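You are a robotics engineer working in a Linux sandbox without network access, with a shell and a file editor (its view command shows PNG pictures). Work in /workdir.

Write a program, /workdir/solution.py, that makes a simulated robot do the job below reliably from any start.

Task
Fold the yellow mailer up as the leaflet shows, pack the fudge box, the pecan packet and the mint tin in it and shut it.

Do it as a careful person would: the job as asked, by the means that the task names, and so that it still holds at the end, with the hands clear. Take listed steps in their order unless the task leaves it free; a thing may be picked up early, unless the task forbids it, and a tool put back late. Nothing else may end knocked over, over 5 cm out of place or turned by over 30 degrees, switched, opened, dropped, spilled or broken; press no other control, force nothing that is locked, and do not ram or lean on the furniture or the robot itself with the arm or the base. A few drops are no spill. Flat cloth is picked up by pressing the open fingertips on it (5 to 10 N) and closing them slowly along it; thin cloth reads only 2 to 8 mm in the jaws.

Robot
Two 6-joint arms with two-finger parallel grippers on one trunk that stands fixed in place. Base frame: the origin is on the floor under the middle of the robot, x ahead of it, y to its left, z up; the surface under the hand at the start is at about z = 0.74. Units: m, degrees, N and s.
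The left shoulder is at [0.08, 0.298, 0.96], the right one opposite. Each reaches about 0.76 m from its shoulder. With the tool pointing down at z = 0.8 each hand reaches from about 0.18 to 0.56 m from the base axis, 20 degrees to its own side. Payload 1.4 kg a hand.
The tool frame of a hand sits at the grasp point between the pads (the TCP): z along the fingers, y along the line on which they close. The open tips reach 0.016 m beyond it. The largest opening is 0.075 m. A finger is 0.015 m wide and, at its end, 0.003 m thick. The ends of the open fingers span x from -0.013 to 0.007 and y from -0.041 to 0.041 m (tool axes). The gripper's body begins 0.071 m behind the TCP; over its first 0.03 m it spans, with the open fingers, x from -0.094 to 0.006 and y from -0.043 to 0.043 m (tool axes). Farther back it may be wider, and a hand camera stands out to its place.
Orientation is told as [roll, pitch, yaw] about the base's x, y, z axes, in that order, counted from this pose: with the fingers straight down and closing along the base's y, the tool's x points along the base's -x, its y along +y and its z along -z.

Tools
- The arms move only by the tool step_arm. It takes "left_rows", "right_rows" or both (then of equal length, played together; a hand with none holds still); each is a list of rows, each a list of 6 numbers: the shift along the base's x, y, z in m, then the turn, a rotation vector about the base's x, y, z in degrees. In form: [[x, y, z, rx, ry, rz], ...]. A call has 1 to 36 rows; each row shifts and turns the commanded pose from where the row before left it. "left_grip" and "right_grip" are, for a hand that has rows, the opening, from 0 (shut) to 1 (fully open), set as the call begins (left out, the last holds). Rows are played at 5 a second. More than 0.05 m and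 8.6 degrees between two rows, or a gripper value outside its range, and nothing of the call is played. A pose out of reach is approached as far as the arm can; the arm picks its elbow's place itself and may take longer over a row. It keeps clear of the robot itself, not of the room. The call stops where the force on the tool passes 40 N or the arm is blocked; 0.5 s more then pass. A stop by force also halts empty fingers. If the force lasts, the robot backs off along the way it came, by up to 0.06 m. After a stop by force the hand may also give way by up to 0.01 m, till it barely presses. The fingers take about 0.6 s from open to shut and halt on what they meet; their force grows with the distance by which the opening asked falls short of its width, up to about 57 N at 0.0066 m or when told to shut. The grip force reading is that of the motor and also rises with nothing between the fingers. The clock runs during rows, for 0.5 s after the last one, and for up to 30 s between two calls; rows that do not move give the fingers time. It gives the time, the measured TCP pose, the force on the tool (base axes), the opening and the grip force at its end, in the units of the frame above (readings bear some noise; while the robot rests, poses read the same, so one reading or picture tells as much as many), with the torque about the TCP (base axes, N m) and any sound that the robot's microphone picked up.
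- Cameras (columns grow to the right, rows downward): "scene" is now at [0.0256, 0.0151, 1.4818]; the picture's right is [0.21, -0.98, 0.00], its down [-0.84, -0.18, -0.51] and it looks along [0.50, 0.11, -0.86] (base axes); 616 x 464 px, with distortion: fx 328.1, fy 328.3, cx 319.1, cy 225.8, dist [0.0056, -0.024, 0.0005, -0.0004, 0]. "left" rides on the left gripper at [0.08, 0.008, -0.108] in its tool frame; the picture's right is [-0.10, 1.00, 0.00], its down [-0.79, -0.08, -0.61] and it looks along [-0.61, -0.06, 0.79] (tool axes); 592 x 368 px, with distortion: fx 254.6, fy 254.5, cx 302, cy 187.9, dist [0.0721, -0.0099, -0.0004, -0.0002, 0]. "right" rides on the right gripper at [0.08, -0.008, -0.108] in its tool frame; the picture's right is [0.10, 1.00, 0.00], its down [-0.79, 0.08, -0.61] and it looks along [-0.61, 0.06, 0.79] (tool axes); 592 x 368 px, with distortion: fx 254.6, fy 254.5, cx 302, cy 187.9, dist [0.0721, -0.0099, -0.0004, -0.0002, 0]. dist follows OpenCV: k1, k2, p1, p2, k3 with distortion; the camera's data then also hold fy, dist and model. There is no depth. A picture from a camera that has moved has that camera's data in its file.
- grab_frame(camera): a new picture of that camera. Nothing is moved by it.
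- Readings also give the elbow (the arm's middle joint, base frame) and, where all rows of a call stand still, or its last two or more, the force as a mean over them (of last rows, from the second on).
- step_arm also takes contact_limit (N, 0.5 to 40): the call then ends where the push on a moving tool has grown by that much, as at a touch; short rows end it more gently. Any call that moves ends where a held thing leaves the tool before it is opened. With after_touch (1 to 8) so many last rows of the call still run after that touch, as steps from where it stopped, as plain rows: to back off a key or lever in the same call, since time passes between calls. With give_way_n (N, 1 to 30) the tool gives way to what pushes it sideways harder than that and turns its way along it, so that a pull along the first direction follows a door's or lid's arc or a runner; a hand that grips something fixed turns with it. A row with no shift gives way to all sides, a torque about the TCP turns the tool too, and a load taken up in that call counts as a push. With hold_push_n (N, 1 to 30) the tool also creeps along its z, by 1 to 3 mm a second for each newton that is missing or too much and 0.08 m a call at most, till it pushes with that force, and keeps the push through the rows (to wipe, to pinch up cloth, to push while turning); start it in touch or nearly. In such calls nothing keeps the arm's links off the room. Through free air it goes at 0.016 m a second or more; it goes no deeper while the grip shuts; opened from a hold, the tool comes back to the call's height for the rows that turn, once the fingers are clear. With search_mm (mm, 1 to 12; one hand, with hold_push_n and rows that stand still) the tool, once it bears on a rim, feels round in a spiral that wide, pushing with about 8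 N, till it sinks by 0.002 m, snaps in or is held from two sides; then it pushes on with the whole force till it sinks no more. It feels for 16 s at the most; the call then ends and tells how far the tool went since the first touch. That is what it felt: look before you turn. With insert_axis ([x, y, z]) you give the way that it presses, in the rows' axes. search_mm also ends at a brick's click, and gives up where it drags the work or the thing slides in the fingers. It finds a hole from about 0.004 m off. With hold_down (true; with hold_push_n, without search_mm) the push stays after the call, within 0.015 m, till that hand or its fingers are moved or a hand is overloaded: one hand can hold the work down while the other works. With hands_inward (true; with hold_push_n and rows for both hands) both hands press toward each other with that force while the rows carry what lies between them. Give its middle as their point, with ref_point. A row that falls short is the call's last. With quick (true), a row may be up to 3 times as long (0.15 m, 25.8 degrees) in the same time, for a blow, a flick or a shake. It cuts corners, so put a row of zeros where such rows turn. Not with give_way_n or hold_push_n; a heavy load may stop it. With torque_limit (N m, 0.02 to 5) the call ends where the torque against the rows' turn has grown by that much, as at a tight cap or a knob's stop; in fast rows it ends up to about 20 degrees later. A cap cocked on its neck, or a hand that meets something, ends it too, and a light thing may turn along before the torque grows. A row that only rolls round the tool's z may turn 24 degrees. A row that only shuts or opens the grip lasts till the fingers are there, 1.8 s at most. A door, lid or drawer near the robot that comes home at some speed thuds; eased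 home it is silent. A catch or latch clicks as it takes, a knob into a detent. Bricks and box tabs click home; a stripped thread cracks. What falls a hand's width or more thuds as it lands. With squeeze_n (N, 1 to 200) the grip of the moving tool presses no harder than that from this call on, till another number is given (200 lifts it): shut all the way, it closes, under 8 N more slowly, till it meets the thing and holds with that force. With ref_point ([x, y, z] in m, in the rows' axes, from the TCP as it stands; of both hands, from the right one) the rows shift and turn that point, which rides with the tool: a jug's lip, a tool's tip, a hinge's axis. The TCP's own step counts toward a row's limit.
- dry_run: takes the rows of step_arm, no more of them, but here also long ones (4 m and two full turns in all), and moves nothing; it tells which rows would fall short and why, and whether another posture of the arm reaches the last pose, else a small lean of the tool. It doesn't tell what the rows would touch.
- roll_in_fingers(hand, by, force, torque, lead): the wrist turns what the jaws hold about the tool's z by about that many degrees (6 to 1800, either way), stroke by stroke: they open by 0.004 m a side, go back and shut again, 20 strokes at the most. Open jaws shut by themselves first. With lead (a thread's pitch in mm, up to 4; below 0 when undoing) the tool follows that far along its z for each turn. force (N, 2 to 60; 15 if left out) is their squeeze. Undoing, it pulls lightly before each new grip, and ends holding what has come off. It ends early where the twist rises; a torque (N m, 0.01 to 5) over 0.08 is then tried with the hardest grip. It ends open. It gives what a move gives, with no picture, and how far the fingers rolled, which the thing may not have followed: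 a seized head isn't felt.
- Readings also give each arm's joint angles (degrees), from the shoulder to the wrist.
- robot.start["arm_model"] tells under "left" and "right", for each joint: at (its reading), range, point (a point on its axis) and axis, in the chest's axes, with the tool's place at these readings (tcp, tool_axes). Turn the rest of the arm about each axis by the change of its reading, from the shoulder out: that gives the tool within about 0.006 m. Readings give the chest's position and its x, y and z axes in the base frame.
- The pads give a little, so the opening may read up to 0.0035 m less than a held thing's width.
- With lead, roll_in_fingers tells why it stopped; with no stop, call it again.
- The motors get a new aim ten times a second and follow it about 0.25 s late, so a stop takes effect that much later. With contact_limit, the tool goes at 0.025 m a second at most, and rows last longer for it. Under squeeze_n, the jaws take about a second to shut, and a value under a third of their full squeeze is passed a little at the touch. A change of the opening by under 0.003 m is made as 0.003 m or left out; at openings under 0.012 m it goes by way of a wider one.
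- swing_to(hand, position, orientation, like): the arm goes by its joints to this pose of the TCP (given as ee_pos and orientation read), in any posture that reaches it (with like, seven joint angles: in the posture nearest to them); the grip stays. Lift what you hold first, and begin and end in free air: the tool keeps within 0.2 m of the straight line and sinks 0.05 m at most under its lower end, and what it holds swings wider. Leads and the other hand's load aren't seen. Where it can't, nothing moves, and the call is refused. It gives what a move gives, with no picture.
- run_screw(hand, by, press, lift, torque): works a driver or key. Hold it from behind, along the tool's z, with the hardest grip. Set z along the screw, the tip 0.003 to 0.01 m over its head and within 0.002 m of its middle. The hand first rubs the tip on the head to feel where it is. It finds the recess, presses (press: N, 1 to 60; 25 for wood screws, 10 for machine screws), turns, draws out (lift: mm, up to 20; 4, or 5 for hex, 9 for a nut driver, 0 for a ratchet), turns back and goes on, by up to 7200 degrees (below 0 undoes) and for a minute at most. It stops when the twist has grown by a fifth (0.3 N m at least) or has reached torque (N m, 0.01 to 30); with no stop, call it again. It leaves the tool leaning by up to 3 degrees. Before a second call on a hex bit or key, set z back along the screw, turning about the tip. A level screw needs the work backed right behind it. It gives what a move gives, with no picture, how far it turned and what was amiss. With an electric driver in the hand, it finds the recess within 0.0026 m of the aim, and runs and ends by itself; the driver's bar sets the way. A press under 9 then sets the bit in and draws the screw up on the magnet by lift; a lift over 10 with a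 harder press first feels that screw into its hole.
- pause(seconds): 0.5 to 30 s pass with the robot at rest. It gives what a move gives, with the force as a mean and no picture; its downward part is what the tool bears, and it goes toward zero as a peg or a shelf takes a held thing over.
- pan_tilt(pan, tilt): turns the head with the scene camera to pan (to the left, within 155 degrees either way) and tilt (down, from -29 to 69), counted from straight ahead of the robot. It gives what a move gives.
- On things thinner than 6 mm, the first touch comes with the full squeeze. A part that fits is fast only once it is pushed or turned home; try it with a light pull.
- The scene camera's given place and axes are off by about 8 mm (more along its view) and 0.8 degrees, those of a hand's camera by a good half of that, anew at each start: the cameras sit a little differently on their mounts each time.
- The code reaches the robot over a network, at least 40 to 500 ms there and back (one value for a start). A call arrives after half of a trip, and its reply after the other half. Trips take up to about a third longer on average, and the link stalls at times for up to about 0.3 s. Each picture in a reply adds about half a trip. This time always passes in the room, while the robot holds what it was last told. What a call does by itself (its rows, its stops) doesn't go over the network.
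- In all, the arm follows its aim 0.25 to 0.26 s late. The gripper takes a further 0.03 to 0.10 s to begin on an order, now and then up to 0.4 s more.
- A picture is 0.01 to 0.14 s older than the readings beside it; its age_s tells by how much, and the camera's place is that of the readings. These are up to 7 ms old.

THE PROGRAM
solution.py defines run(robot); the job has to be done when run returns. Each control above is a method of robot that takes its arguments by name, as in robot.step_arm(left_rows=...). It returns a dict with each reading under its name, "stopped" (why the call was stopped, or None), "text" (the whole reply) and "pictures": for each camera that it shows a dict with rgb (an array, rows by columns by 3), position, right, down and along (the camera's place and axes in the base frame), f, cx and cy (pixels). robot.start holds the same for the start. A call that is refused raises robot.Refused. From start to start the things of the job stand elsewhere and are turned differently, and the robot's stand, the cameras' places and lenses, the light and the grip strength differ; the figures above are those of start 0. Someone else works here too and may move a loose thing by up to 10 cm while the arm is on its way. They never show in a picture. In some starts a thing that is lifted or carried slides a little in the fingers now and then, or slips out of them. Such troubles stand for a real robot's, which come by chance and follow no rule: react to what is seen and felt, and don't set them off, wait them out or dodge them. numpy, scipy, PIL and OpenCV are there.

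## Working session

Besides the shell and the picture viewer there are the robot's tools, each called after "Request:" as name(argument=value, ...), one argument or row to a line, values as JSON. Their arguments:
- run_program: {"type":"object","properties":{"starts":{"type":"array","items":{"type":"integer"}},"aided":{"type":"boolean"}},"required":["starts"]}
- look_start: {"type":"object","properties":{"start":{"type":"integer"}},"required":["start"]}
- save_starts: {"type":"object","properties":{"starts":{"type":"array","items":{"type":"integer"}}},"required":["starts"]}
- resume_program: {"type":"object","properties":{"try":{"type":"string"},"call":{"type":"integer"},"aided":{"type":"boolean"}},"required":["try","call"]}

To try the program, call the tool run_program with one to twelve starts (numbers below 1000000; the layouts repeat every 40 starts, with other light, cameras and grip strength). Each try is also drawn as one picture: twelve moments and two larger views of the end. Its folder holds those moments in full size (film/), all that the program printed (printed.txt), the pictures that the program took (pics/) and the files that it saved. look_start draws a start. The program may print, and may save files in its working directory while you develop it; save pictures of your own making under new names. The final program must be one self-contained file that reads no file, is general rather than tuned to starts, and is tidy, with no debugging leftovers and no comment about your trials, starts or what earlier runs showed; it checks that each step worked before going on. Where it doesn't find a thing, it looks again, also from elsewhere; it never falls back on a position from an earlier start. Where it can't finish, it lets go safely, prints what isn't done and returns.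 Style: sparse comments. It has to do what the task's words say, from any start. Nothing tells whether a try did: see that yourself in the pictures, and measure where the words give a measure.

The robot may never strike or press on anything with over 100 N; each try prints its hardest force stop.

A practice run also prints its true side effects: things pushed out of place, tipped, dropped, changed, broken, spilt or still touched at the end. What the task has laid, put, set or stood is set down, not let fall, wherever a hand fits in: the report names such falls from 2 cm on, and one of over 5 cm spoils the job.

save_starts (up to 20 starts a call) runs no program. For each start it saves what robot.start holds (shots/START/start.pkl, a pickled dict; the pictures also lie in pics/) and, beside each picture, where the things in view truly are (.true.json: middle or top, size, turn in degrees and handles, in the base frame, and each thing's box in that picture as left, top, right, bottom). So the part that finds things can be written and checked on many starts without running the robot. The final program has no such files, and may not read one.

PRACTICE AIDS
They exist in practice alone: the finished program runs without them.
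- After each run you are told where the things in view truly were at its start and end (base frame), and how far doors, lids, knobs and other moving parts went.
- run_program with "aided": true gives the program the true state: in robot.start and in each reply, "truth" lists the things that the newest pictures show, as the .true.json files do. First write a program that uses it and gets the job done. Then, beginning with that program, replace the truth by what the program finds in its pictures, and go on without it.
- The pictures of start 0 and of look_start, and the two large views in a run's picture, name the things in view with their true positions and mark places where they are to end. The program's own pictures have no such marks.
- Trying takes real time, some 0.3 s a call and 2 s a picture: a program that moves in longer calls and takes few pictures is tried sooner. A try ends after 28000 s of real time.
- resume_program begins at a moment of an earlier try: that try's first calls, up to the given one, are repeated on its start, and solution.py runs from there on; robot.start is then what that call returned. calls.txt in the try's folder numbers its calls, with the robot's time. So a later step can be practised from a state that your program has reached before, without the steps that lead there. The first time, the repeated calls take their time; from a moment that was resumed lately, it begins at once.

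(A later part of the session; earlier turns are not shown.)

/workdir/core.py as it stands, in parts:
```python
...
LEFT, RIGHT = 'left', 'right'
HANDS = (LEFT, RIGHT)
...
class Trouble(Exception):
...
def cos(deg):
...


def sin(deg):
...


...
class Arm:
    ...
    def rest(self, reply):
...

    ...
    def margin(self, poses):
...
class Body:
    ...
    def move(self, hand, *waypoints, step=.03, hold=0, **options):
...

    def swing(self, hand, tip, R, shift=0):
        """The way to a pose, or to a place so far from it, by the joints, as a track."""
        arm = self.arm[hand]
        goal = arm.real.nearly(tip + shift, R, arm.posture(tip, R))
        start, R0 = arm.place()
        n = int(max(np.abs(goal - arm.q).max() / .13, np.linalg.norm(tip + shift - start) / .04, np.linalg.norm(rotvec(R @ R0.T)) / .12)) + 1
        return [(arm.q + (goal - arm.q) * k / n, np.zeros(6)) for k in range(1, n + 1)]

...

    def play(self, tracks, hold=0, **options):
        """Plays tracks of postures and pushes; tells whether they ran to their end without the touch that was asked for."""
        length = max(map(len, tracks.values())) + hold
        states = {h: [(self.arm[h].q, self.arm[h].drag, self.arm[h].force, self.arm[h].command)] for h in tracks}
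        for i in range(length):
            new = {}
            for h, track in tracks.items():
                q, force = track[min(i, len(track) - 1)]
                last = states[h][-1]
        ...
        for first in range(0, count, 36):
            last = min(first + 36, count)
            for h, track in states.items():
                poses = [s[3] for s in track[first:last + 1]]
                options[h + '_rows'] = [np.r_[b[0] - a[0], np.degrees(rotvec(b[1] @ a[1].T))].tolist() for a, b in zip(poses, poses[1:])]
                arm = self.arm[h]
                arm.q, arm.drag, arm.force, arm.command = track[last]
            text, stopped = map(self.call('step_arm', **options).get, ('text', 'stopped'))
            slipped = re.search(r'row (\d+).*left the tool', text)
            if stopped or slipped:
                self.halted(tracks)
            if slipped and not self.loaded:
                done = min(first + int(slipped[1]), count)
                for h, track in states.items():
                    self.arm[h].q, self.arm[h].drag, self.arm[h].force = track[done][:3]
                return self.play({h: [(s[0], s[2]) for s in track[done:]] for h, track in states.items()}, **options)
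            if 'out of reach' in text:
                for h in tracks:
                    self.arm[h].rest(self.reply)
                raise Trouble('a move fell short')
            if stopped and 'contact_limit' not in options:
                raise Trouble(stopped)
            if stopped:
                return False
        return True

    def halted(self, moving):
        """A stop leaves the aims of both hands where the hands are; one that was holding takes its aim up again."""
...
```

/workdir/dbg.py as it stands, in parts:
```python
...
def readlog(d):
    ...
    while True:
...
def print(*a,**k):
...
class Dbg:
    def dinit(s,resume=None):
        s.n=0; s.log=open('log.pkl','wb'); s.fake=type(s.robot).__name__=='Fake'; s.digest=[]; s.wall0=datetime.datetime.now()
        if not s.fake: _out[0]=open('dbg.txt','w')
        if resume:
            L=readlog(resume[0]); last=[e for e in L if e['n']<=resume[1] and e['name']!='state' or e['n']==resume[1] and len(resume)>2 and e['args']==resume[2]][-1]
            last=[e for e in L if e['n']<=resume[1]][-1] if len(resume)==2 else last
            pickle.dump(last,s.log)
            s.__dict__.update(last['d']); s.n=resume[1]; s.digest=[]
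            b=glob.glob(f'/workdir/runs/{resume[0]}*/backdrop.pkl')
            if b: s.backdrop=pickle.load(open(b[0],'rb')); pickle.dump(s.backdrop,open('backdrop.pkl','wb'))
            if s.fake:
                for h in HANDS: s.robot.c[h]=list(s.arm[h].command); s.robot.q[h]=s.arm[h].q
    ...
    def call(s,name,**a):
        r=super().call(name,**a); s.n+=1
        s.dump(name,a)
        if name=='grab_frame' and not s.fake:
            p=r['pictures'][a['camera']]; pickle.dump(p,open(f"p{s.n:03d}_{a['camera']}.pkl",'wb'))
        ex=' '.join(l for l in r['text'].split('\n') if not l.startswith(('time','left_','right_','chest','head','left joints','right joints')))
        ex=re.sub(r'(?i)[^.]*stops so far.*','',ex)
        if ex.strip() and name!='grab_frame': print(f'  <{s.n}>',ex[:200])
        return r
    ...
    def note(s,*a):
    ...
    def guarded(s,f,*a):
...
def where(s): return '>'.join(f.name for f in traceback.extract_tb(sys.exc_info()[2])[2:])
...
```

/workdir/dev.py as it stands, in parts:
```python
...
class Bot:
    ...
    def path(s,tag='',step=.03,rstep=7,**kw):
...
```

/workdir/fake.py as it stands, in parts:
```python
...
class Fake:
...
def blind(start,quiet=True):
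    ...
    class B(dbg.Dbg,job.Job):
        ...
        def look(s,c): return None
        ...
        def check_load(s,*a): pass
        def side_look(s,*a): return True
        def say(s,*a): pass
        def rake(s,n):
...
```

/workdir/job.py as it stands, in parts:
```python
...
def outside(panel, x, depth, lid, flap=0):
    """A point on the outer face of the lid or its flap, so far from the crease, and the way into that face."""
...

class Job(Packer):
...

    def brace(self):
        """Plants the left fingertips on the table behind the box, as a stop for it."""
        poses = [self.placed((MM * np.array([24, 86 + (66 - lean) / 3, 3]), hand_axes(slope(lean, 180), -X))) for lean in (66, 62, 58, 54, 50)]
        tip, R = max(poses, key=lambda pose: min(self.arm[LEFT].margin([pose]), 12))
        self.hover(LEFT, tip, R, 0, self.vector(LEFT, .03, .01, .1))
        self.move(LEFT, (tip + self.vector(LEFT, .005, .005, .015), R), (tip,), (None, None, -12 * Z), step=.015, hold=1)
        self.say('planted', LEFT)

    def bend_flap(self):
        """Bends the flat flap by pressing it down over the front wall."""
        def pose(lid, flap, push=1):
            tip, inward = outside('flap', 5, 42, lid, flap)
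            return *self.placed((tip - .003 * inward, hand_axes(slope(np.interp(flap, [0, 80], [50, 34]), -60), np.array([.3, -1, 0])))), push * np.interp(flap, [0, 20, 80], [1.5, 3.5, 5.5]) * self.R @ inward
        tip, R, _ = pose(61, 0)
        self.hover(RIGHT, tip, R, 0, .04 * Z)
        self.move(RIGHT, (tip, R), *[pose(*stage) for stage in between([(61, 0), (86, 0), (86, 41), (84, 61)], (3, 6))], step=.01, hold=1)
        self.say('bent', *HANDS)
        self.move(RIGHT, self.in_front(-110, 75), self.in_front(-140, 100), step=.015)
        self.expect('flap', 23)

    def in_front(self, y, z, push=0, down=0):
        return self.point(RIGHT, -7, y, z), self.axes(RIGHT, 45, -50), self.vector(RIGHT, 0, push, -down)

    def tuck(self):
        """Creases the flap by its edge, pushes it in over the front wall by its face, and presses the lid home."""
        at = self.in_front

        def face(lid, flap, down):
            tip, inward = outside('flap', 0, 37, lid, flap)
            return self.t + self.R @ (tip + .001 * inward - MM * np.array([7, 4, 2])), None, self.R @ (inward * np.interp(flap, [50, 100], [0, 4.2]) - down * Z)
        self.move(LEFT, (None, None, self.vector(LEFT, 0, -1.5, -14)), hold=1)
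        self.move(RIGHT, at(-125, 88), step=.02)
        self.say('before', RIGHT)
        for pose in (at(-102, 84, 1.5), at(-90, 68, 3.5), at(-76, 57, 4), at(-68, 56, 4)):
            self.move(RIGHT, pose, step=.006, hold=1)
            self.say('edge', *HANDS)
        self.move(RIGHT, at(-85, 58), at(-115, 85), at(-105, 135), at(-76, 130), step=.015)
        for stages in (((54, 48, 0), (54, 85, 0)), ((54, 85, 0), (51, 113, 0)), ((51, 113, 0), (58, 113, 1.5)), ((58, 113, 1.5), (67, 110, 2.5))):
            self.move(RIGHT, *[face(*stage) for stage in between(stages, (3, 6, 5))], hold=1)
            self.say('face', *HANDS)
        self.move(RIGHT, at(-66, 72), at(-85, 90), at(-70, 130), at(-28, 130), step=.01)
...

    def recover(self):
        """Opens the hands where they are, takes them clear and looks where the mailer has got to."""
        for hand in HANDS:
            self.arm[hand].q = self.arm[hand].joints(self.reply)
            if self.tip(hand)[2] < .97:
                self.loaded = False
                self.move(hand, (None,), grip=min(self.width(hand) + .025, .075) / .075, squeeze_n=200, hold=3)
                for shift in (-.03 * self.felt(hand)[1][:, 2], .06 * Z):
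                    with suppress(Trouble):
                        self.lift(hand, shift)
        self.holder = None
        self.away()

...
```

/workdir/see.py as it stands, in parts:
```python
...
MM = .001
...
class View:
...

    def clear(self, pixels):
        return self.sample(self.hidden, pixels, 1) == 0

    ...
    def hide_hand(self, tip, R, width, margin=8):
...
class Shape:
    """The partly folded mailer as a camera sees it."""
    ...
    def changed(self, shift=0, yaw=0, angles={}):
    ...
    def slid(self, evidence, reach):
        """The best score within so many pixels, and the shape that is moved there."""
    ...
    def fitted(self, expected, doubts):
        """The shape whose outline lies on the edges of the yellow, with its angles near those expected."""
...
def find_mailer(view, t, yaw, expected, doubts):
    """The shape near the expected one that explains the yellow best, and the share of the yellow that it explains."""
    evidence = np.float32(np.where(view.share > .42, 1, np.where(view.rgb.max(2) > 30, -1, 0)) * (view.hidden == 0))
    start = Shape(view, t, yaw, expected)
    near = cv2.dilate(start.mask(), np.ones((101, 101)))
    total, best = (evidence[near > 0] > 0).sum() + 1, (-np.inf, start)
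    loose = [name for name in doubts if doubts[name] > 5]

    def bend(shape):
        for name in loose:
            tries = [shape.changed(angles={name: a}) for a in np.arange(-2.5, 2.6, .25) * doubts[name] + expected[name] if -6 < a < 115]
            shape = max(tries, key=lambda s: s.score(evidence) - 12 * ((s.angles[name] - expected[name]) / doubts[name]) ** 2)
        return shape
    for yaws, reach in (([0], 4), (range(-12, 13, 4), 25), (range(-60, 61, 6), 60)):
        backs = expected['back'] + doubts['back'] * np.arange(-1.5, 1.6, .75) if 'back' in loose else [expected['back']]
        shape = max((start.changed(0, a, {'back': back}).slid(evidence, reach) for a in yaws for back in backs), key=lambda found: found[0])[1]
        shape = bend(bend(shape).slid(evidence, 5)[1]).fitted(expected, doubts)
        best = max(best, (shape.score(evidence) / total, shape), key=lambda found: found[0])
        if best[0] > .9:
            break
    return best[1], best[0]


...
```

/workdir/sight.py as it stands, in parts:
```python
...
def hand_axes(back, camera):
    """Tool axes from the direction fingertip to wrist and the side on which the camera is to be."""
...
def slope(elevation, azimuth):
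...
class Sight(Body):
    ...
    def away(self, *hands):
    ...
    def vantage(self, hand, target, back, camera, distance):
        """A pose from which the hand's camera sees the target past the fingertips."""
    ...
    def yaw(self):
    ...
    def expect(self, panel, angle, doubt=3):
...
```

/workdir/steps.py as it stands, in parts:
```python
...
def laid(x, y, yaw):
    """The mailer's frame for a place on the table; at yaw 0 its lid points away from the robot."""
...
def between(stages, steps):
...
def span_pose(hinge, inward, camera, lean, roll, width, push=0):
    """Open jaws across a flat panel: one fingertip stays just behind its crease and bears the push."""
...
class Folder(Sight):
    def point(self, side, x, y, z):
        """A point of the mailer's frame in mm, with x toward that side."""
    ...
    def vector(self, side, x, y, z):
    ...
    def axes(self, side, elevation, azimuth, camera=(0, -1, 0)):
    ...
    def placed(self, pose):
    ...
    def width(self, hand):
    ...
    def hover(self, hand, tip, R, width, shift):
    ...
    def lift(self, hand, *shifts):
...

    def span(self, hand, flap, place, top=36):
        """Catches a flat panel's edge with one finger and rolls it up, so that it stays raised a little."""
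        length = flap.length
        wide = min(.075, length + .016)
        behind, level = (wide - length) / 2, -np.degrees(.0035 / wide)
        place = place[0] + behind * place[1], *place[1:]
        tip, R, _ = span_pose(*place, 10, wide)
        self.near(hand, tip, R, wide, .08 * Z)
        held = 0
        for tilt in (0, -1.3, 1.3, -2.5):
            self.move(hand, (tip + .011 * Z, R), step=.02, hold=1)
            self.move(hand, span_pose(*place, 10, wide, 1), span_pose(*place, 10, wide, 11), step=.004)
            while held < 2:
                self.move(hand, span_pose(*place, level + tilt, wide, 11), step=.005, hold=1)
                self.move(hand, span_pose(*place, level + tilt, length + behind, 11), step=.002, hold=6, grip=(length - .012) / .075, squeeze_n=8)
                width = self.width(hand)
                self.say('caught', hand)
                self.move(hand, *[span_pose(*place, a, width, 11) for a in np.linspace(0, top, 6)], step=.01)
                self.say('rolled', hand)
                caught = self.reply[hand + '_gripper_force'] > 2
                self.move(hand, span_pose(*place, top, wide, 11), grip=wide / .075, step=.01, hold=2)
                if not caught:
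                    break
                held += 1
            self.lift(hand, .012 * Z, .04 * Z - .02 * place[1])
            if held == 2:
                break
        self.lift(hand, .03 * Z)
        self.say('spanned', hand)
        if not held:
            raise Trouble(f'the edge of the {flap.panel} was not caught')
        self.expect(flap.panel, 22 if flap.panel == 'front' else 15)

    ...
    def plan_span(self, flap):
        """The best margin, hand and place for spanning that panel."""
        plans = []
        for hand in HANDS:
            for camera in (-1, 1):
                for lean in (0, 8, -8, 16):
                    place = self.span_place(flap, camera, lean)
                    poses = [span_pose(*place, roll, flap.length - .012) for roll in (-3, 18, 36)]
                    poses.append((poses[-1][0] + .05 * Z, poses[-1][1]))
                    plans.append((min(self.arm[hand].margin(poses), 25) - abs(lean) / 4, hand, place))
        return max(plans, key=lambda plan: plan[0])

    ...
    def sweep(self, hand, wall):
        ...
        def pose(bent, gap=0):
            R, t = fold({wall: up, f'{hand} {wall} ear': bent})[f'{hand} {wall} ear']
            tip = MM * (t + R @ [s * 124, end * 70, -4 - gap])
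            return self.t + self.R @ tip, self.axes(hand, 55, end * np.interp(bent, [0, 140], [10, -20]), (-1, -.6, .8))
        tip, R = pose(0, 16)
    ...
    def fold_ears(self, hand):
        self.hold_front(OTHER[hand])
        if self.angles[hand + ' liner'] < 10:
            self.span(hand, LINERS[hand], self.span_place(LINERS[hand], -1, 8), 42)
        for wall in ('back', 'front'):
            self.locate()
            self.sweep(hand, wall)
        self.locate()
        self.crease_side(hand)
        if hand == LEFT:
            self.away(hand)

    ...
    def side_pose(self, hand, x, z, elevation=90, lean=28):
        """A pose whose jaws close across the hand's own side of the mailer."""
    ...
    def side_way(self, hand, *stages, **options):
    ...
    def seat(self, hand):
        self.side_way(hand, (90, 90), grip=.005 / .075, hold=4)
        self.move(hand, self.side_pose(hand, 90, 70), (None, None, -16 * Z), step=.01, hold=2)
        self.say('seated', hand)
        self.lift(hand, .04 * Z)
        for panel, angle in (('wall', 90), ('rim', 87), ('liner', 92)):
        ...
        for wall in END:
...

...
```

View /workdir/runs/093_start3/film.png

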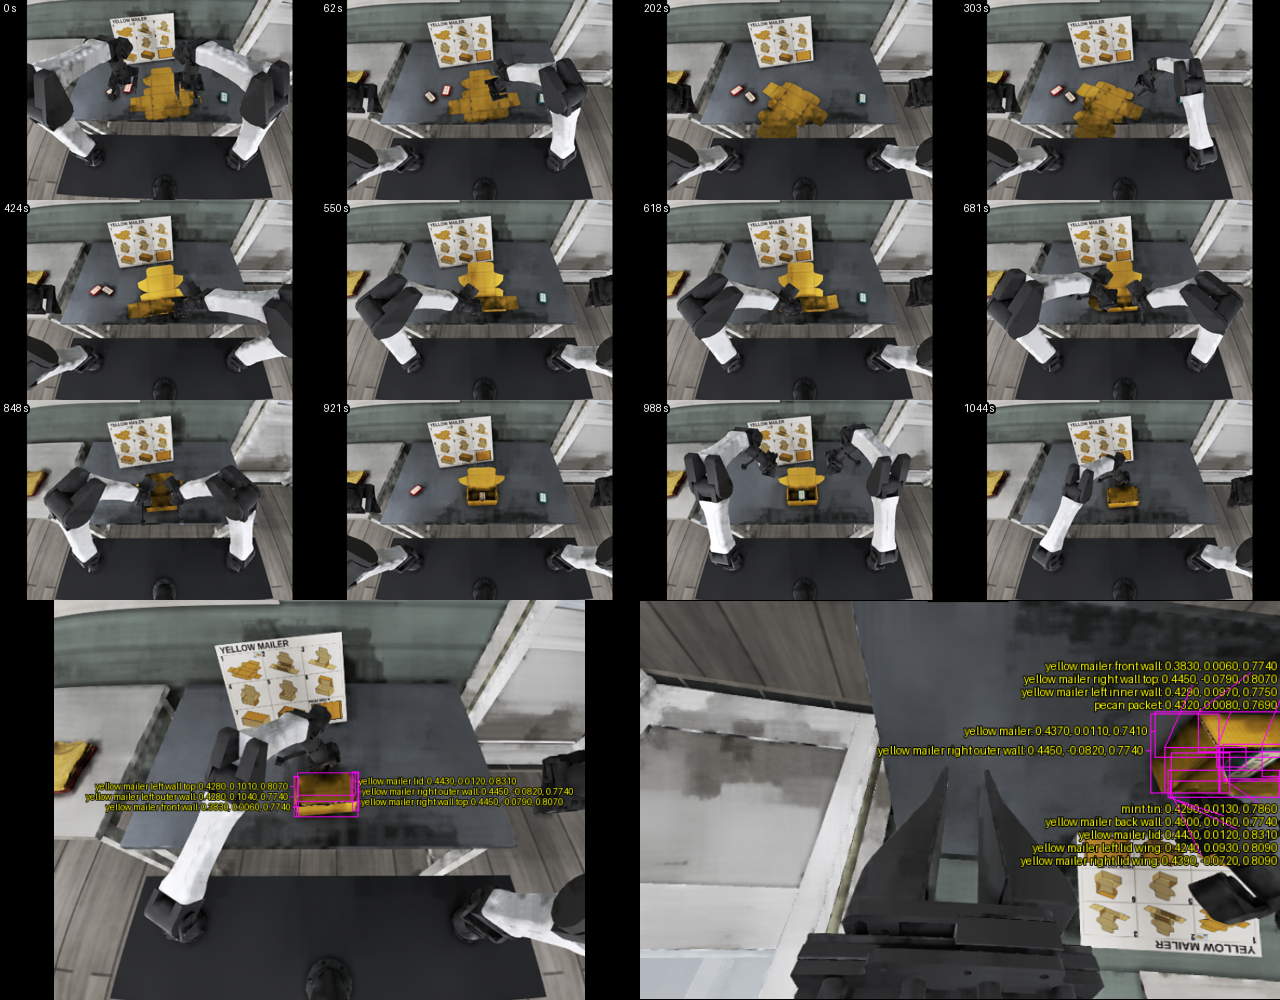

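```bash
cd /workdir && cat > tmp/a.py <<'E'
import sys; sys.path.insert(0,'/workdir')
from dbg import *
from job import *
class B(Dbg,Job): pass
def at(run,n):
    L=readlog(run); b=B.__new__(B); b.__dict__.update([e for e in L if e['n']==n][0]['d']); return b
b=at('093_start0',430); a=b.arm[RIGHT]
hull=np.array([p for up,back,thick in FINGER for s in(-1,1) for p in ((.005,0,-up),(.005,s*thick,-up),(-back,0,-up))])
for el in (45,38,30,24):
  for az in (-50,-40,-30):
    for cam in ((0,-1,0),(-.5,-1,0),(-1,-.3,0)):
        R=hand_axes(slope(el,az),np.array(cam,float)); P=hull@R.T*1e3
        k=P[6:12]; ang=np.degrees(np.arctan2(k[:,1],k[:,2])).max()
        o=[]
        for x in (.435,.45):
            b.t,b.R=laid(x,0,0); tip=b.point(RIGHT,-7,-100,60); Rw=b.R@R
            o.append(round(a.margin([(tip,Rw),(b.point(RIGHT,-7,-50,70),Rw)])))
        print(el,az,cam,'overhang',round(ang),'low',round(P[:,2].min()),'margin',o,'wrist',(tip-.2*Rw[:,2]).round(2),'cam',(tip+Rw@[.083,0,-.128]).round(2))
E
python3 tmp/a.py
```

```text
45 -50 (0, -1, 0) overhang 16 low -3 margin [17, 23] wrist [ 0.24 -0.08  0.94] cam [ 0.21 -0.03  0.85]
45 -50 (-0.5, -1, 0) overhang 16 low -2 margin [17, 23] wrist [ 0.24 -0.08  0.94] cam [ 0.22 -0.    0.87]
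45 -50 (-1, -0.3, 0) overhang -8 low -2 margin [10, 11] wrist [ 0.24 -0.08  0.94] cam [0.24 0.02 0.91]
45 -40 (0, -1, 0) overhang 24 low -3 margin [24, 30] wrist [ 0.26 -0.1   0.94] cam [ 0.22 -0.04  0.86]
45 -40 (-0.5, -1, 0) overhang 26 low -2 margin [24, 30] wrist [ 0.26 -0.1   0.94] cam [ 0.22 -0.02  0.88]
45 -40 (-1, -0.3, 0) overhang 10 low -3 margin [12, 14] wrist [ 0.26 -0.1   0.94] cam [0.25 0.   0.92]
45 -30 (0, -1, 0) overhang 32 low -3 margin [29, 35] wrist [ 0.28 -0.12  0.94] cam [ 0.23 -0.05  0.87]
45 -30 (-0.5, -1, 0) overhang 37 low -2 margin [31, 37] wrist [ 0.28 -0.12  0.94] cam [ 0.23 -0.03  0.89]
45 -30 (-1, -0.3, 0) overhang 33 low -4 margin [14, 15] wrist [ 0.28 -0.12  0.94] cam [ 0.26 -0.01  0.92]
38 -50 (0, -1, 0) overhang 12 low -4 margin [12, 18] wrist [ 0.23 -0.09  0.92] cam [ 0.21 -0.03  0.84]
38 -50 (-0.5, -1, 0) overhang 12 low -3 margin [12, 18] wrist [ 0.23 -0.09  0.92] cam [ 0.21 -0.    0.86]
38 -50 (-1, -0.3, 0) overhang -12 low -2 margin [12, 13] wrist [ 0.23 -0.09  0.92] cam [0.23 0.01 0.9 ]
38 -40 (0, -1, 0) overhang 21 low -3 margin [19, 25] wrist [ 0.25 -0.11  0.92] cam [ 0.21 -0.04  0.85]
38 -40 (-0.5, -1, 0) overhang 25 low -2 margin [19, 25] wrist [ 0.25 -0.11  0.92] cam [ 0.22 -0.02  0.87]
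38 -40 (-1, -0.3, 0) overhang 14 low -3 margin [14, 16] wrist [ 0.25 -0.11  0.92] cam [ 0.24 -0.01  0.9 ]
38 -30 (0, -1, 0) overhang 32 low -3 margin [27, 33] wrist [ 0.27 -0.13  0.92] cam [ 0.22 -0.06  0.86]
38 -30 (-0.5, -1, 0) overhang 39 low -2 margin [28, 34] wrist [ 0.27 -0.13  0.92] cam [ 0.23 -0.04  0.88]
38 -30 (-1, -0.3, 0) overhang 48 low -4 margin [16, 17] wrist [ 0.27 -0.13  0.92] cam [ 0.25 -0.02  0.91]
30 -50 (0, -1, 0) overhang 7 low -4 margin [7, 13] wrist [ 0.22 -0.1   0.9 ] cam [ 0.2  -0.02  0.83]
30 -50 (-0.5, -1, 0) overhang 6 low -3 margin [7, 13] wrist [ 0.22 -0.1   0.9 ] cam [ 0.21 -0.01  0.85]
30 -50 (-1, -0.3, 0) overhang -17 low -2 margin [7, 13] wrist [ 0.22 -0.1   0.9 ] cam [0.22 0.   0.88]
30 -40 (0, -1, 0) overhang 20 low -3 margin [15, 21] wrist [ 0.24 -0.13  0.9 ] cam [ 0.21 -0.04  0.84]
30 -40 (-0.5, -1, 0) overhang 24 low -2 margin [15, 21] wrist [ 0.24 -0.13  0.9 ] cam [ 0.21 -0.03  0.86]
30 -40 (-1, -0.3, 0) overhang 24 low -3 margin [15, 18] wrist [ 0.24 -0.13  0.9 ] cam [ 0.23 -0.02  0.89]
30 -30 (0, -1, 0) overhang 34 low -3 margin [25, 31] wrist [ 0.26 -0.14  0.9 ] cam [ 0.22 -0.06  0.84]
30 -30 (-0.5, -1, 0) overhang 42 low -2 margin [25, 30] wrist [ 0.26 -0.14  0.9 ] cam [ 0.22 -0.05  0.86]
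30 -30 (-1, -0.3, 0) overhang 67 low -4 margin [19, 19] wrist [ 0.26 -0.14  0.9 ] cam [ 0.24 -0.04  0.89]
24 -50 (0, -1, 0) overhang 3 low -4 margin [4, 10] wrist [ 0.21 -0.11  0.88] cam [ 0.2  -0.02  0.82]
24 -50 (-0.5, -1, 0) overhang 1 low -3 margin [4, 10] wrist [ 0.21 -0.11  0.88] cam [ 0.2  -0.01  0.84]
24 -50 (-1, -0.3, 0) overhang -22 low -2 margin [4, 7] wrist [ 0.21 -0.11  0.88] cam [ 0.21 -0.    0.87]
24 -40 (0, -1, 0) overhang 20 low -3 margin [13, 17] wrist [ 0.23 -0.13  0.88] cam [ 0.21 -0.04  0.83]
24 -40 (-0.5, -1, 0) overhang 25 low -2 margin [11, 14] wrist [ 0.23 -0.13  0.88] cam [ 0.21 -0.03  0.84]
24 -40 (-1, -0.3, 0) overhang 35 low -2 margin [6, 9] wrist [ 0.23 -0.13  0.88] cam [ 0.22 -0.02  0.87]
24 -30 (0, -1, 0) overhang 37 low -3 margin [19, 22] wrist [ 0.26 -0.15  0.88] cam [ 0.22 -0.06  0.83]
24 -30 (-0.5, -1, 0) overhang 46 low -2 margin [17, 20] wrist [ 0.26 -0.15  0.88] cam [ 0.22 -0.05  0.85]
24 -30 (-1, -0.3, 0) overhang 78 low -4 margin [12, 15] wrist [ 0.26 -0.15  0.88] cam [ 0.23 -0.05  0.88]
```

```bash
cd /workdir && python3 - <<'E'
s=open('job.py').read()
a=s.index("    def brace(self):"); b=s.index("    def recover(self):")
s=s[:a]+'''    def brace(self):
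        """Plants the left fingertips on the table behind the box, as a stop for it."""
        poses = [self.placed((MM * np.array([24, 86 + (66 - lean) / 3, 3]), hand_axes(slope(lean, 180), -X))) for lean in (66, 62, 58, 54, 50)]
        tip, R = max(poses, key=lambda pose: min(self.arm[LEFT].margin([pose]), 12))
        self.hover(LEFT, tip, R, 0, self.vector(LEFT, -.006, .012, .1))
        self.move(LEFT, (tip + self.vector(LEFT, -.006, .004, .025), R), step=.02)
        self.move(LEFT, (tip,), *[(None, None, -push * Z) for push in range(1, 6)], (None, None, -12 * Z), step=.004, hold=1)
        self.say('planted', LEFT)
        self.move(LEFT, (None, None, self.vector(LEFT, 0, -1.5, -14)), hold=1)
        self.holder = LEFT

    def see_lid(self):
        """Finds the angles of the lid and its flap from the side."""
        pose = self.vantage(RIGHT, self.point(RIGHT, 40, -20, 70), self.vector(RIGHT, *slope(70, 0)), self.vector(RIGHT, 1, 0, 0), .14)
        self.hover(RIGHT, *pose, .075, 0)
        view = self.look(RIGHT)
        view.hide_hand(view.tip, view.tool, self.width(RIGHT))
        evidence, box = view.evidence(), Shape(view, self.t, self.yaw(), self.angles)
        fits = [box.changed(angles={'lid': lid, 'flap': flap}).slid(evidence, 16) for lid in range(36, 93, 4) for flap in range(0, 111, 10)]
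        shape = max(fits, key=lambda fit: fit[0])[1]
        shape = shape.fitted(shape.angles, {'lid': 3, 'flap': 6})
        self.note('lid', shape.angles['lid'], shape.angles['flap'], self.R.T @ (shape.t - self.t) * 1000, shape.yaw - self.yaw())
        self.say('looked')
        self.t = self.t + self.R[:, 1] * ((shape.t - self.t) @ self.R[:, 1])
        for panel in ('lid', 'flap'):
            self.expect(panel, shape.angles[panel])
        return self.angles['lid'], self.angles['flap']

    def bend_flap(self):
        """Bends the flat flap by pressing it down over the front wall."""
        def pose(lid, flap, push=1):
            tip, inward = outside('flap', 5, 42, lid, flap)
            return *self.placed((tip - .003 * inward, hand_axes(slope(np.interp(flap, [0, 80], [50, 34]), -55), np.array([.3, -1, 0])))), push * np.interp(flap, [0, 20, 80], [1.5, 3.5, 5.5]) * self.R @ inward
        lid = self.angles['lid']
        tip, R, _ = pose(lid, 0)
        self.hover(RIGHT, tip, R, 0, .04 * Z)
        self.move(RIGHT, (tip, R), *[pose(*stage) for stage in between([(lid, 0), (86, 0), (86, 41), (84, 61)], (3, 6))], step=.01, hold=1)
        self.say('bent', *HANDS)
        self.move(RIGHT, self.in_front(-110, 75), self.in_front(-135, 100), step=.015)
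        self.expect('lid', 65)
        self.expect('flap', 21)

    def in_front(self, y, z, push=0, down=0):
        return self.point(RIGHT, -7, y, z), self.axes(RIGHT, 43, -52), self.vector(RIGHT, 0, push, -down)

    def on_flap(self, depth, lid, flap):
        return outside('flap', 0, depth, lid, flap)[0][1:] / MM

    def crease_flap(self):
        """Catches the flap's edge on the back of the fingers and pushes it well in, which leaves it bent by half."""
        y, z = self.on_flap(58, self.angles['lid'], self.angles['flap'])
        self.hover(RIGHT, *self.in_front(y - 26, z - 26)[:2], 0, self.vector(RIGHT, .02, -.01, .05))
        self.move(RIGHT, self.in_front(y - 26, z - 26), self.in_front(y - 8, z - 26), step=.015)
        self.say('before', RIGHT)
        self.follow(RIGHT, [self.in_front(*stage) for stage in between([(y - 8, z - 26, 0), (min(y + 8, -76), (z + 32) / 2, 3), (-74, 58, 4), (-62, 56, 4)], (6, 8, 1))])
        self.move(RIGHT, self.in_front(-85, 58), self.in_front(-115, 70), self.in_front(-120, 130), step=.012)

    def tuck_flap(self):
        """Pushes the bent flap in over the front wall by its face, and draws it down behind that wall."""
        lid, flap = self.angles['lid'], self.angles['flap']

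        def face(lid, flap, push):
            y, z = self.on_flap(42, lid, flap)
            return self.in_front(y - 3, z + 1, push * -cos(lid + flap), push * sin(lid + flap))
        self.hover(RIGHT, *face(lid, flap - 25, 0)[:2], 0, self.vector(RIGHT, .01, -.01, .03))
        self.move(RIGHT, face(lid, flap - 25, 0), face(lid, flap - 8, 0), step=.01)
        self.say('before', RIGHT)
        stages = between([(lid, flap - 8, 0), (lid, flap + 15, 1.5), (53, 95, 3), (48, 114, 4)], (4, 8, 5))
        self.follow(RIGHT, [*[face(*stage) for stage in stages], *[self.in_front(y, z, 4) for y, z in ((-43, 94), (-45, 86), (-47, 78), (-50, 70))]])
        self.move(RIGHT, self.in_front(-66, 72), self.in_front(-85, 90), self.in_front(-85, 130), step=.01)

    def press_lid(self):
        at = self.in_front
        self.hover(RIGHT, *at(-28, 135)[:2], 0, 0)
        self.move(RIGHT, at(-30, 100, 0, 2), at(-34, 70, 0, 5), at(-34, 70, 0, 12), step=.008, hold=3)
        self.say('shut', *HANDS)
        self.lift(RIGHT, .01 * Z, .07 * Z)

    def shut(self):
        self.brace()
        self.bend_flap()
        self.crease_flap()
        last = self.crease_flap
        for _ in range(10):
            lid, flap = self.see_lid()
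            if lid > 85 and flap > 60:
                break
            last = self.press_lid if flap > 82 else self.bend_flap if flap < 10 else self.tuck_flap if last == self.crease_flap and flap > 40 else self.crease_flap
            last()
        else:
            raise Trouble('the flap does not go in')
        self.lift(LEFT, self.vector(LEFT, .03, .01, .1))
        self.holder = None
        self.away()

'''+s[b:]
open('job.py','w').write(s)

s=open('see.py').read()
s=s.replace('''    def clear(self, pixels):''','''    def evidence(self):
        return np.float32(np.where(self.share > .42, 1, np.where(self.rgb.max(2) > 30, -1, 0)) * (self.hidden == 0))

    def clear(self, pixels):''')
s=s.replace('''    evidence = np.float32(np.where(view.share > .42, 1, np.where(view.rgb.max(2) > 30, -1, 0)) * (view.hidden == 0))
    start = Shape(view, t, yaw, expected)
''','''    evidence, start = view.evidence(), Shape(view, t, yaw, expected)
''')
open('see.py','w').write(s)

s=open('core.py').read()
s=s.replace('''    def swing(self, hand''','''    def follow(self, hand, waypoints):
        """Leads the fingertips against a resistance: the aim runs ahead by what they have stayed behind."""
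        lead = np.zeros(3)
        for tip, R, force in waypoints:
            self.move(hand, (tip + lead, R, force), step=.006)
            self.say('follow', hand)
            lead = np.clip(lead + .7 * (tip - self.tip(hand)), -.03, .03)

    def swing(self, hand''')
old=s[s.index("            slipped = re.search("):s.index("            if stopped and 'contact_limit' not in options:")]
new='''            slipped = re.search(r'row (\\d+).*left the tool', text)
            if stopped or slipped:
                self.halted(tracks)
            paused = not self.loaded and slipped or not stopped and re.search(r'row (\\d+):[^;]*; short by 0.0(0[0-4])? m and [0-4]\\.', text)
            if paused and patience:
                done = min(first + int(paused[1]), count)
                for h, track in states.items():
                    arm = self.arm[h]
                    arm.q, arm.drag, arm.force, arm.command = *track[done][:3], arm.pose(self.reply) if slipped else track[done][3]
                return self.play({h: [(s[0], s[2]) for s in track[done:]] for h, track in states.items()}, 0, patience - 1, **options)
            if 'out of reach' in text:
                for h in tracks:
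                    self.arm[h].rest(self.reply)
                raise Trouble('a move fell short')
'''
s=s.replace(old,new).replace("def play(self, tracks, hold=0, **options):","def play(self, tracks, hold=0, patience=3, **options):")
open('core.py','w').write(s)

s=open('dbg.py').read()
s=s.replace('''        if resume:
''','''        if isinstance(resume,list):
            def gap(r):
                e=[e for e in readlog(r[0]) if e['n']<=r[1]][-1]['d']
                return np.abs(np.array(e['start']['chest position'])-s.robot.start['chest position']).sum()*1e3+sum(np.abs(np.array(e['reply'][h+'_ee_pos'])-s.robot.start[h+'_ee_pos']).sum()*1e3 for h in HANDS)+abs(e['reply']['time']-s.robot.start['time'])/20
            resume=min(resume,key=gap); print('resumed',resume)
        if resume:
''')
s=s.replace("ex=re.sub(r'(?i)[^.]*stops so far.*','',ex)","ex=re.sub(r'stops so far: \\d+, the hardest at \\d+ N','',ex)")
open('dbg.py','w').write(s)

s=open('steps.py').read()
s=s.replace('''            tip = MM * (t + R @ [s * 124, end * 70, -4 - gap])
''','''            tip = MM * np.maximum(t + R @ [s * 124, end * 70, -4 - gap], [-np.inf, -np.inf, 11])
''')
s=s.replace("def span(self, hand, flap, place, top=36):","def span(self, hand, flap, place):").replace("np.linspace(0, top, 6)","np.linspace(0, 42, 7)").replace("span_pose(*place, top, wide, 11)","span_pose(*place, 42, wide, 11)").replace("-1, 8), 42)","-1, 8))").replace("(-3, 18, 36)","(-3, 20, 42)")
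s=s.replace("22 if flap.panel == 'front' else 15","24 if flap.panel == 'front' else 18")
s=s.replace('''        self.side_way(hand, (90, 90), grip=.005 / .075, hold=4)
        self.move(hand, self.side_pose(hand, 90, 70), (None, None, -16 * Z), step=.01, hold=2)
''','''        self.side_way(hand, (86, 90), grip=.004 / .075, hold=4)
        self.follow(hand, [(*self.side_pose(hand, 86, z), -push * Z) for z, push in ((80, 0), (74, 0), (70, 0), (70, 16))])
''')
open('steps.py','w').write(s)
s=open('fake.py').read()
s=s.replace("        def side_look(s,*a): return True\n","        def see_lid(s):\n            s.hover('right',*s.vantage('right',s.point('right',40,-20,70),s.vector('right',*sight.slope(70,0)),s.vector('right',1,0,0),.14),.075,0); s.lids=getattr(s,'lids',0)+1; s.angles['lid'],s.angles['flap']=[(60,52),(68,100),(90,90)][s.lids-1]; return s.angles['lid'],s.angles['flap']\n")
open('fake.py','w').write(s)
E
python3 fake.py 0 3 11 39
cat > solution.py <<'E'
import sys; sys.path.insert(0,'/workdir')
from dbg import *
from job import *
class B(Dbg,Job):
    def go(self):
        self.shut()
def run(robot):
    b=B(robot); b.dinit([('093_start0',421),('093_start3',494),('093_start7',423)]); b.guarded(b.go)
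E
```

```text
0 837s 456 park mint [ 0.44 -0.38]; park peca [0.52 0.42]; lead; lead; lead; lead; park fudg [0.32 0.4 ]
3 777s 424 park peca [0.51 0.44]; lead; lead; lead
11 796s 436 park fudg [0.32 0.38]; park peca [0.24 0.46]; lead; lead; park mint [ 0.3  -0.42]
39 808s 442 park mint [ 0.32 -0.38]; rake pecan packet; park peca [0.38 0.38]; park fudg [0.28 0.42]; lead; lead
```

Request:
resume_program(
  try="093_start0",
  call=421,
  aided=true,
)

```text
start 0: the program ran to its end; ended at 887 s after 51 calls; force stops 0; side effects: none; picture: runs/094_start0/film.png
truly, at the start (base frame, m): yellow mailer middle [0.4, 0.108, 0.741], turned -89.0 degrees; fudge box middle [0.301, 0.407, 0.749], turned -158.0 degrees; yellow mailer inside top [0.404, 0.108, 0.743], turned -89.0 degrees; pecan packet middle [0.553, 0.327, 0.748], turned -106.0 degrees; mint tin middle [0.438, -0.321, 0.748], turned 178.0 degrees; yellow mailer right front ear middle [0.317, -0.007, 0.741], turned to -0.0 degrees (shut 90.0, open 0.0); yellow mailer left front ear middle [0.313, 0.22, 0.741], turned to -0.0 degrees (shut 90.0, open 0.0); yellow mailer right outer wall middle [0.402, -0.018, 0.741], turned to -0.0 degrees (shut 90.0, open 0.0); yellow mailer front wall middle [0.314, 0.106, 0.741], turned to 0.0 degrees (shut 90.0, open 0.0); yellow mailer right wall top middle [0.403, -0.054, 0.741], turned to 0.0 degrees (shut 90.0, open 0.0); yellow mailer left wall top middle [0.398, 0.27, 0.741], turned to 0.0 degrees (shut 90.0, open 0.0); yellow mailer right inner wall middle [0.403, -0.089, 0.741], turned to 0.0 degrees (shut 90.0, open 0.0); yellow mailer left inner wall middle [0.397, 0.305, 0.741], turned to 0.0 degrees (shut 90.0, open 0.0);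 yellow mailer left outer wall middle [0.398, 0.234, 0.741], turned to -0.0 degrees (shut 90.0, open 0.0); yellow mailer left back ear middle [0.483, 0.223, 0.741], turned to 0.0 degrees (shut 90.0, open 0.0); yellow mailer right back ear middle [0.487, -0.004, 0.741], turned to 0.0 degrees (shut 90.0, open 0.0)
truly, at the end (base frame, m): yellow mailer middle [0.445, -0.004, 0.741], turned -90.0 degrees; fudge box middle [0.443, -0.003, 0.752], turned 180.0 degrees; yellow mailer inside top [0.449, -0.004, 0.743], turned -90.0 degrees; pecan packet middle [0.44, -0.003, 0.769], turned 0.0 degrees; mint tin middle [0.447, -0.001, 0.786], turned -179.0 degrees; yellow mailer back wall middle [0.498, -0.003, 0.774], turned to 90.9 degrees (shut 90.0, open 0.0); yellow mailer tuck flap middle [0.374, -0.004, 0.828], turned to 49.5 degrees (shut 90.0, open 0.0); yellow mailer right back ear middle [0.475, -0.094, 0.772], turned to 89.5 degrees (shut 90.0, open 0.0); yellow mailer lid middle [0.449, -0.004, 0.825], turned to 68.9 degrees (shut 90.0, open 0.0); yellow mailer right inner wall middle [0.445, -0.09, 0.776], turned to 99.4 degrees (shut 90.0, open 0.0); yellow mailer front wall middle [0.391, -0.004, 0.774], turned to 90.6 degrees (shut 90.0, open 0.0); yellow mailer right outer wall middle [0.445, -0.097, 0.774], turned to 89.7 degrees (shut 90.0, open 0.0); yellow mailer right lid wing middle [0.441, -0.086, 0.802], turned to 88.6 degrees (shut 90.0, open 0.0); yellow mailer left back ear middle [0.474, 0.087, 0.772], turned to 89.5 degrees (shut 90.0, open 0.0); yellow mailer right wall top middle [0.445, -0.094, 0.807], turned to 79.9 degrees (shut 90.0, open 0.0); yellow mailer left inner wall middle [0.444, 0.083, 0.776], turned to 98.0 degrees (shut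 90.0, open 0.0)
truly, parts that move: yellow mailer right front ear turns from 90 (shut) to 0 (open) degrees: -0 at the start, -9.9 to 147.3 on the way, 89.5 at the end; yellow mailer left front ear turns from 90 (shut) to 0 (open) degrees: -0 at the start, -5.8 to 149.2 on the way, 89.5 at the end; yellow mailer right outer wall turns from 90 (shut) to 0 (open) degrees: -0 at the start, -2.8 to 90.4 on the way, 89.7 at the end; yellow mailer front wall turns from 90 (shut) to 0 (open) degrees: 0 at the start, 0 to 140.7 on the way, 90.6 at the end; yellow mailer right wall top turns from 90 (shut) to 0 (open) degrees: 0 at the start, -3.5 to 99.3 on the way, 79.9 at the end; yellow mailer left wall top turns from 90 (shut) to 0 (open) degrees: 0 at the start, -3.7 to 99.1 on the way, 81.3 at the end; yellow mailer right inner wall turns from 90 (shut) to 0 (open) degrees: 0 at the start, 0 to 111.6 on the way, 99.4 at the end; yellow mailer left inner wall turns from 90 (shut) to 0 (open) degrees: 0 at the start, 0 to 111.5 on the way, 98 at the end
DIGEST
[472] FAILED Trouble('a move fell short')
[472] 887s END 02:52:22 02:53:45 | M[0.445, -0.004, 0.741] y-90 t0 F=91 B=91 rfe=90 lbe=90 rbe=90 li=98.0 ro=89.7 rt=79.9 ri=99.4 L=69 rw=89 T=50
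```

Request:
resume_program(
  try="093_start3",
  call=494,
  aided=true,
)

```text
start 3: the program ran to its end; ended at 1081 s after 23 calls; force stops 1, the hardest at 40 N; side effects: care box lid is still touched; picture: runs/095_start3/film.png
truly, at the start (base frame, m): yellow mailer middle [0.41, -0.002, 0.741], turned -82.0 degrees; fudge box middle [0.449, 0.353, 0.749], turned -135.0 degrees; yellow mailer inside top [0.414, -0.002, 0.743], turned -82.0 degrees; pecan packet middle [0.5, 0.255, 0.748], turned 175.0 degrees; mint tin middle [0.437, -0.379, 0.748], turned 167.0 degrees; yellow mailer left inner wall middle [0.381, 0.193, 0.741], turned to 0.0 degrees (shut 90.0, open 0.0); yellow mailer right front ear middle [0.342, -0.127, 0.741], turned to -0.0 degrees (shut 90.0, open 0.0); yellow mailer left wall top middle [0.386, 0.158, 0.741], turned to 0.0 degrees (shut 90.0, open 0.0); yellow mailer left outer wall middle [0.391, 0.122, 0.741], turned to -0.0 degrees (shut 90.0, open 0.0); yellow mailer front wall middle [0.324, -0.015, 0.741], turned to 0.0 degrees (shut 90.0, open 0.0); yellow mailer left front ear middle [0.309, 0.098, 0.741], turned to -0.0 degrees (shut 90.0, open 0.0); yellow mailer right outer wall middle [0.428, -0.127, 0.741], turned to -0.0 degrees (shut 90.0, open 0.0); yellow mailer right wall top middle [0.433, -0.162, 0.741], turned to 0.0 degrees (shut 90.0, open 0.0); yellow mailer left back ear middle [0.477, 0.123, 0.741], turned to 0.0 degrees (shut 90.0, open 0.0); yellow mailer right inner wall middle [0.439, -0.197, 0.741], turned to 0.0 degrees (shut 90.0, open 0.0); yellow mailer right back ear middle [0.511, -0.102, 0.741], turned to 0.0 degrees (shut 90.0, open 0.0)
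truly, at the end (base frame, m): yellow mailer middle [0.447, 0.014, 0.741], turned -87.0 degrees; fudge box middle [0.441, 0.013, 0.752], turned -177.0 degrees; yellow mailer inside top [0.451, 0.015, 0.743], turned -87.0 degrees; pecan packet middle [0.442, 0.011, 0.769], turned -177.0 degrees; yellow mailer back wall middle [0.5, 0.017, 0.774], turned to 91.2 degrees (shut 90.0, open 0.0); yellow mailer tuck flap middle [0.378, 0.011, 0.829], turned to 53.8 degrees (shut 90.0, open 0.0); yellow mailer front wall middle [0.394, 0.012, 0.774], turned to 90.7 degrees (shut 90.0, open 0.0); yellow mailer right back ear middle [0.481, -0.074, 0.772], turned to 89.5 degrees (shut 90.0, open 0.0); yellow mailer lid middle [0.451, 0.015, 0.826], turned to 67.5 degrees (shut 90.0, open 0.0); yellow mailer right inner wall middle [0.451, -0.072, 0.776], turned to 98.0 degrees (shut 90.0, open 0.0); yellow mailer right outer wall middle [0.452, -0.079, 0.774], turned to 89.6 degrees (shut 90.0, open 0.0); yellow mailer right lid wing middle [0.446, -0.068, 0.803], turned to 88.6 degrees (shut 90.0, open 0.0); yellow mailer left back ear middle [0.472, 0.106, 0.772], turned to 89.5 degrees (shut 90.0, open 0.0); yellow mailer right wall top middle [0.452, -0.076, 0.807], turned to 81.3 degrees (shut 90.0, open 0.0); yellow mailer right front ear middle [0.422, -0.077, 0.772], turned to 89.5 degrees (shut 90.0, open 0.0); yellow mailer left inner wall middle [0.443, 0.101, 0.775], turned to 96.0 degrees (shut 90.0, open 0.0)
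truly, parts that move: yellow mailer left inner wall turns from 90 (shut) to 0 (open) degrees: 0 at the start, -0.9 to 111.6 on the way, 96 at the end; yellow mailer right front ear turns from 90 (shut) to 0 (open) degrees: -0 at the start, -5 to 150.1 on the way, 89.5 at the end; yellow mailer left wall top turns from 90 (shut) to 0 (open) degrees: 0 at the start, -4.5 to 98.9 on the way, 83.3 at the end; yellow mailer left outer wall turns from 90 (shut) to 0 (open) degrees: -0 at the start, -0.7 to 90.4 on the way, 89.6 at the end; yellow mailer front wall turns from 90 (shut) to 0 (open) degrees: 0 at the start, -0.4 to 140.2 on the way, 90.7 at the end; yellow mailer left front ear turns from 90 (shut) to 0 (open) degrees: -0 at the start, -17.9 to 148.6 on the way, 89.5 at the end; yellow mailer right outer wall turns from 90 (shut) to 0 (open) degrees: -0 at the start, -1.3 to 90.4 on the way, 89.6 at the end; yellow mailer right wall top turns from 90 (shut) to 0 (open) degrees: 0 at the start, -3.1 to 99 on the way, 81.3 at the end
DIGEST
[517] FAILED Trouble('a move fell short')
[517] 1080s END 03:13:21 03:13:56 | M[0.447, 0.014, 0.741] y-87 t0 F=91 B=91 rfe=90 lbe=90 rbe=90 ro=89.6 rt=81.3 ri=98.0 L=68 rw=89 T=54
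```

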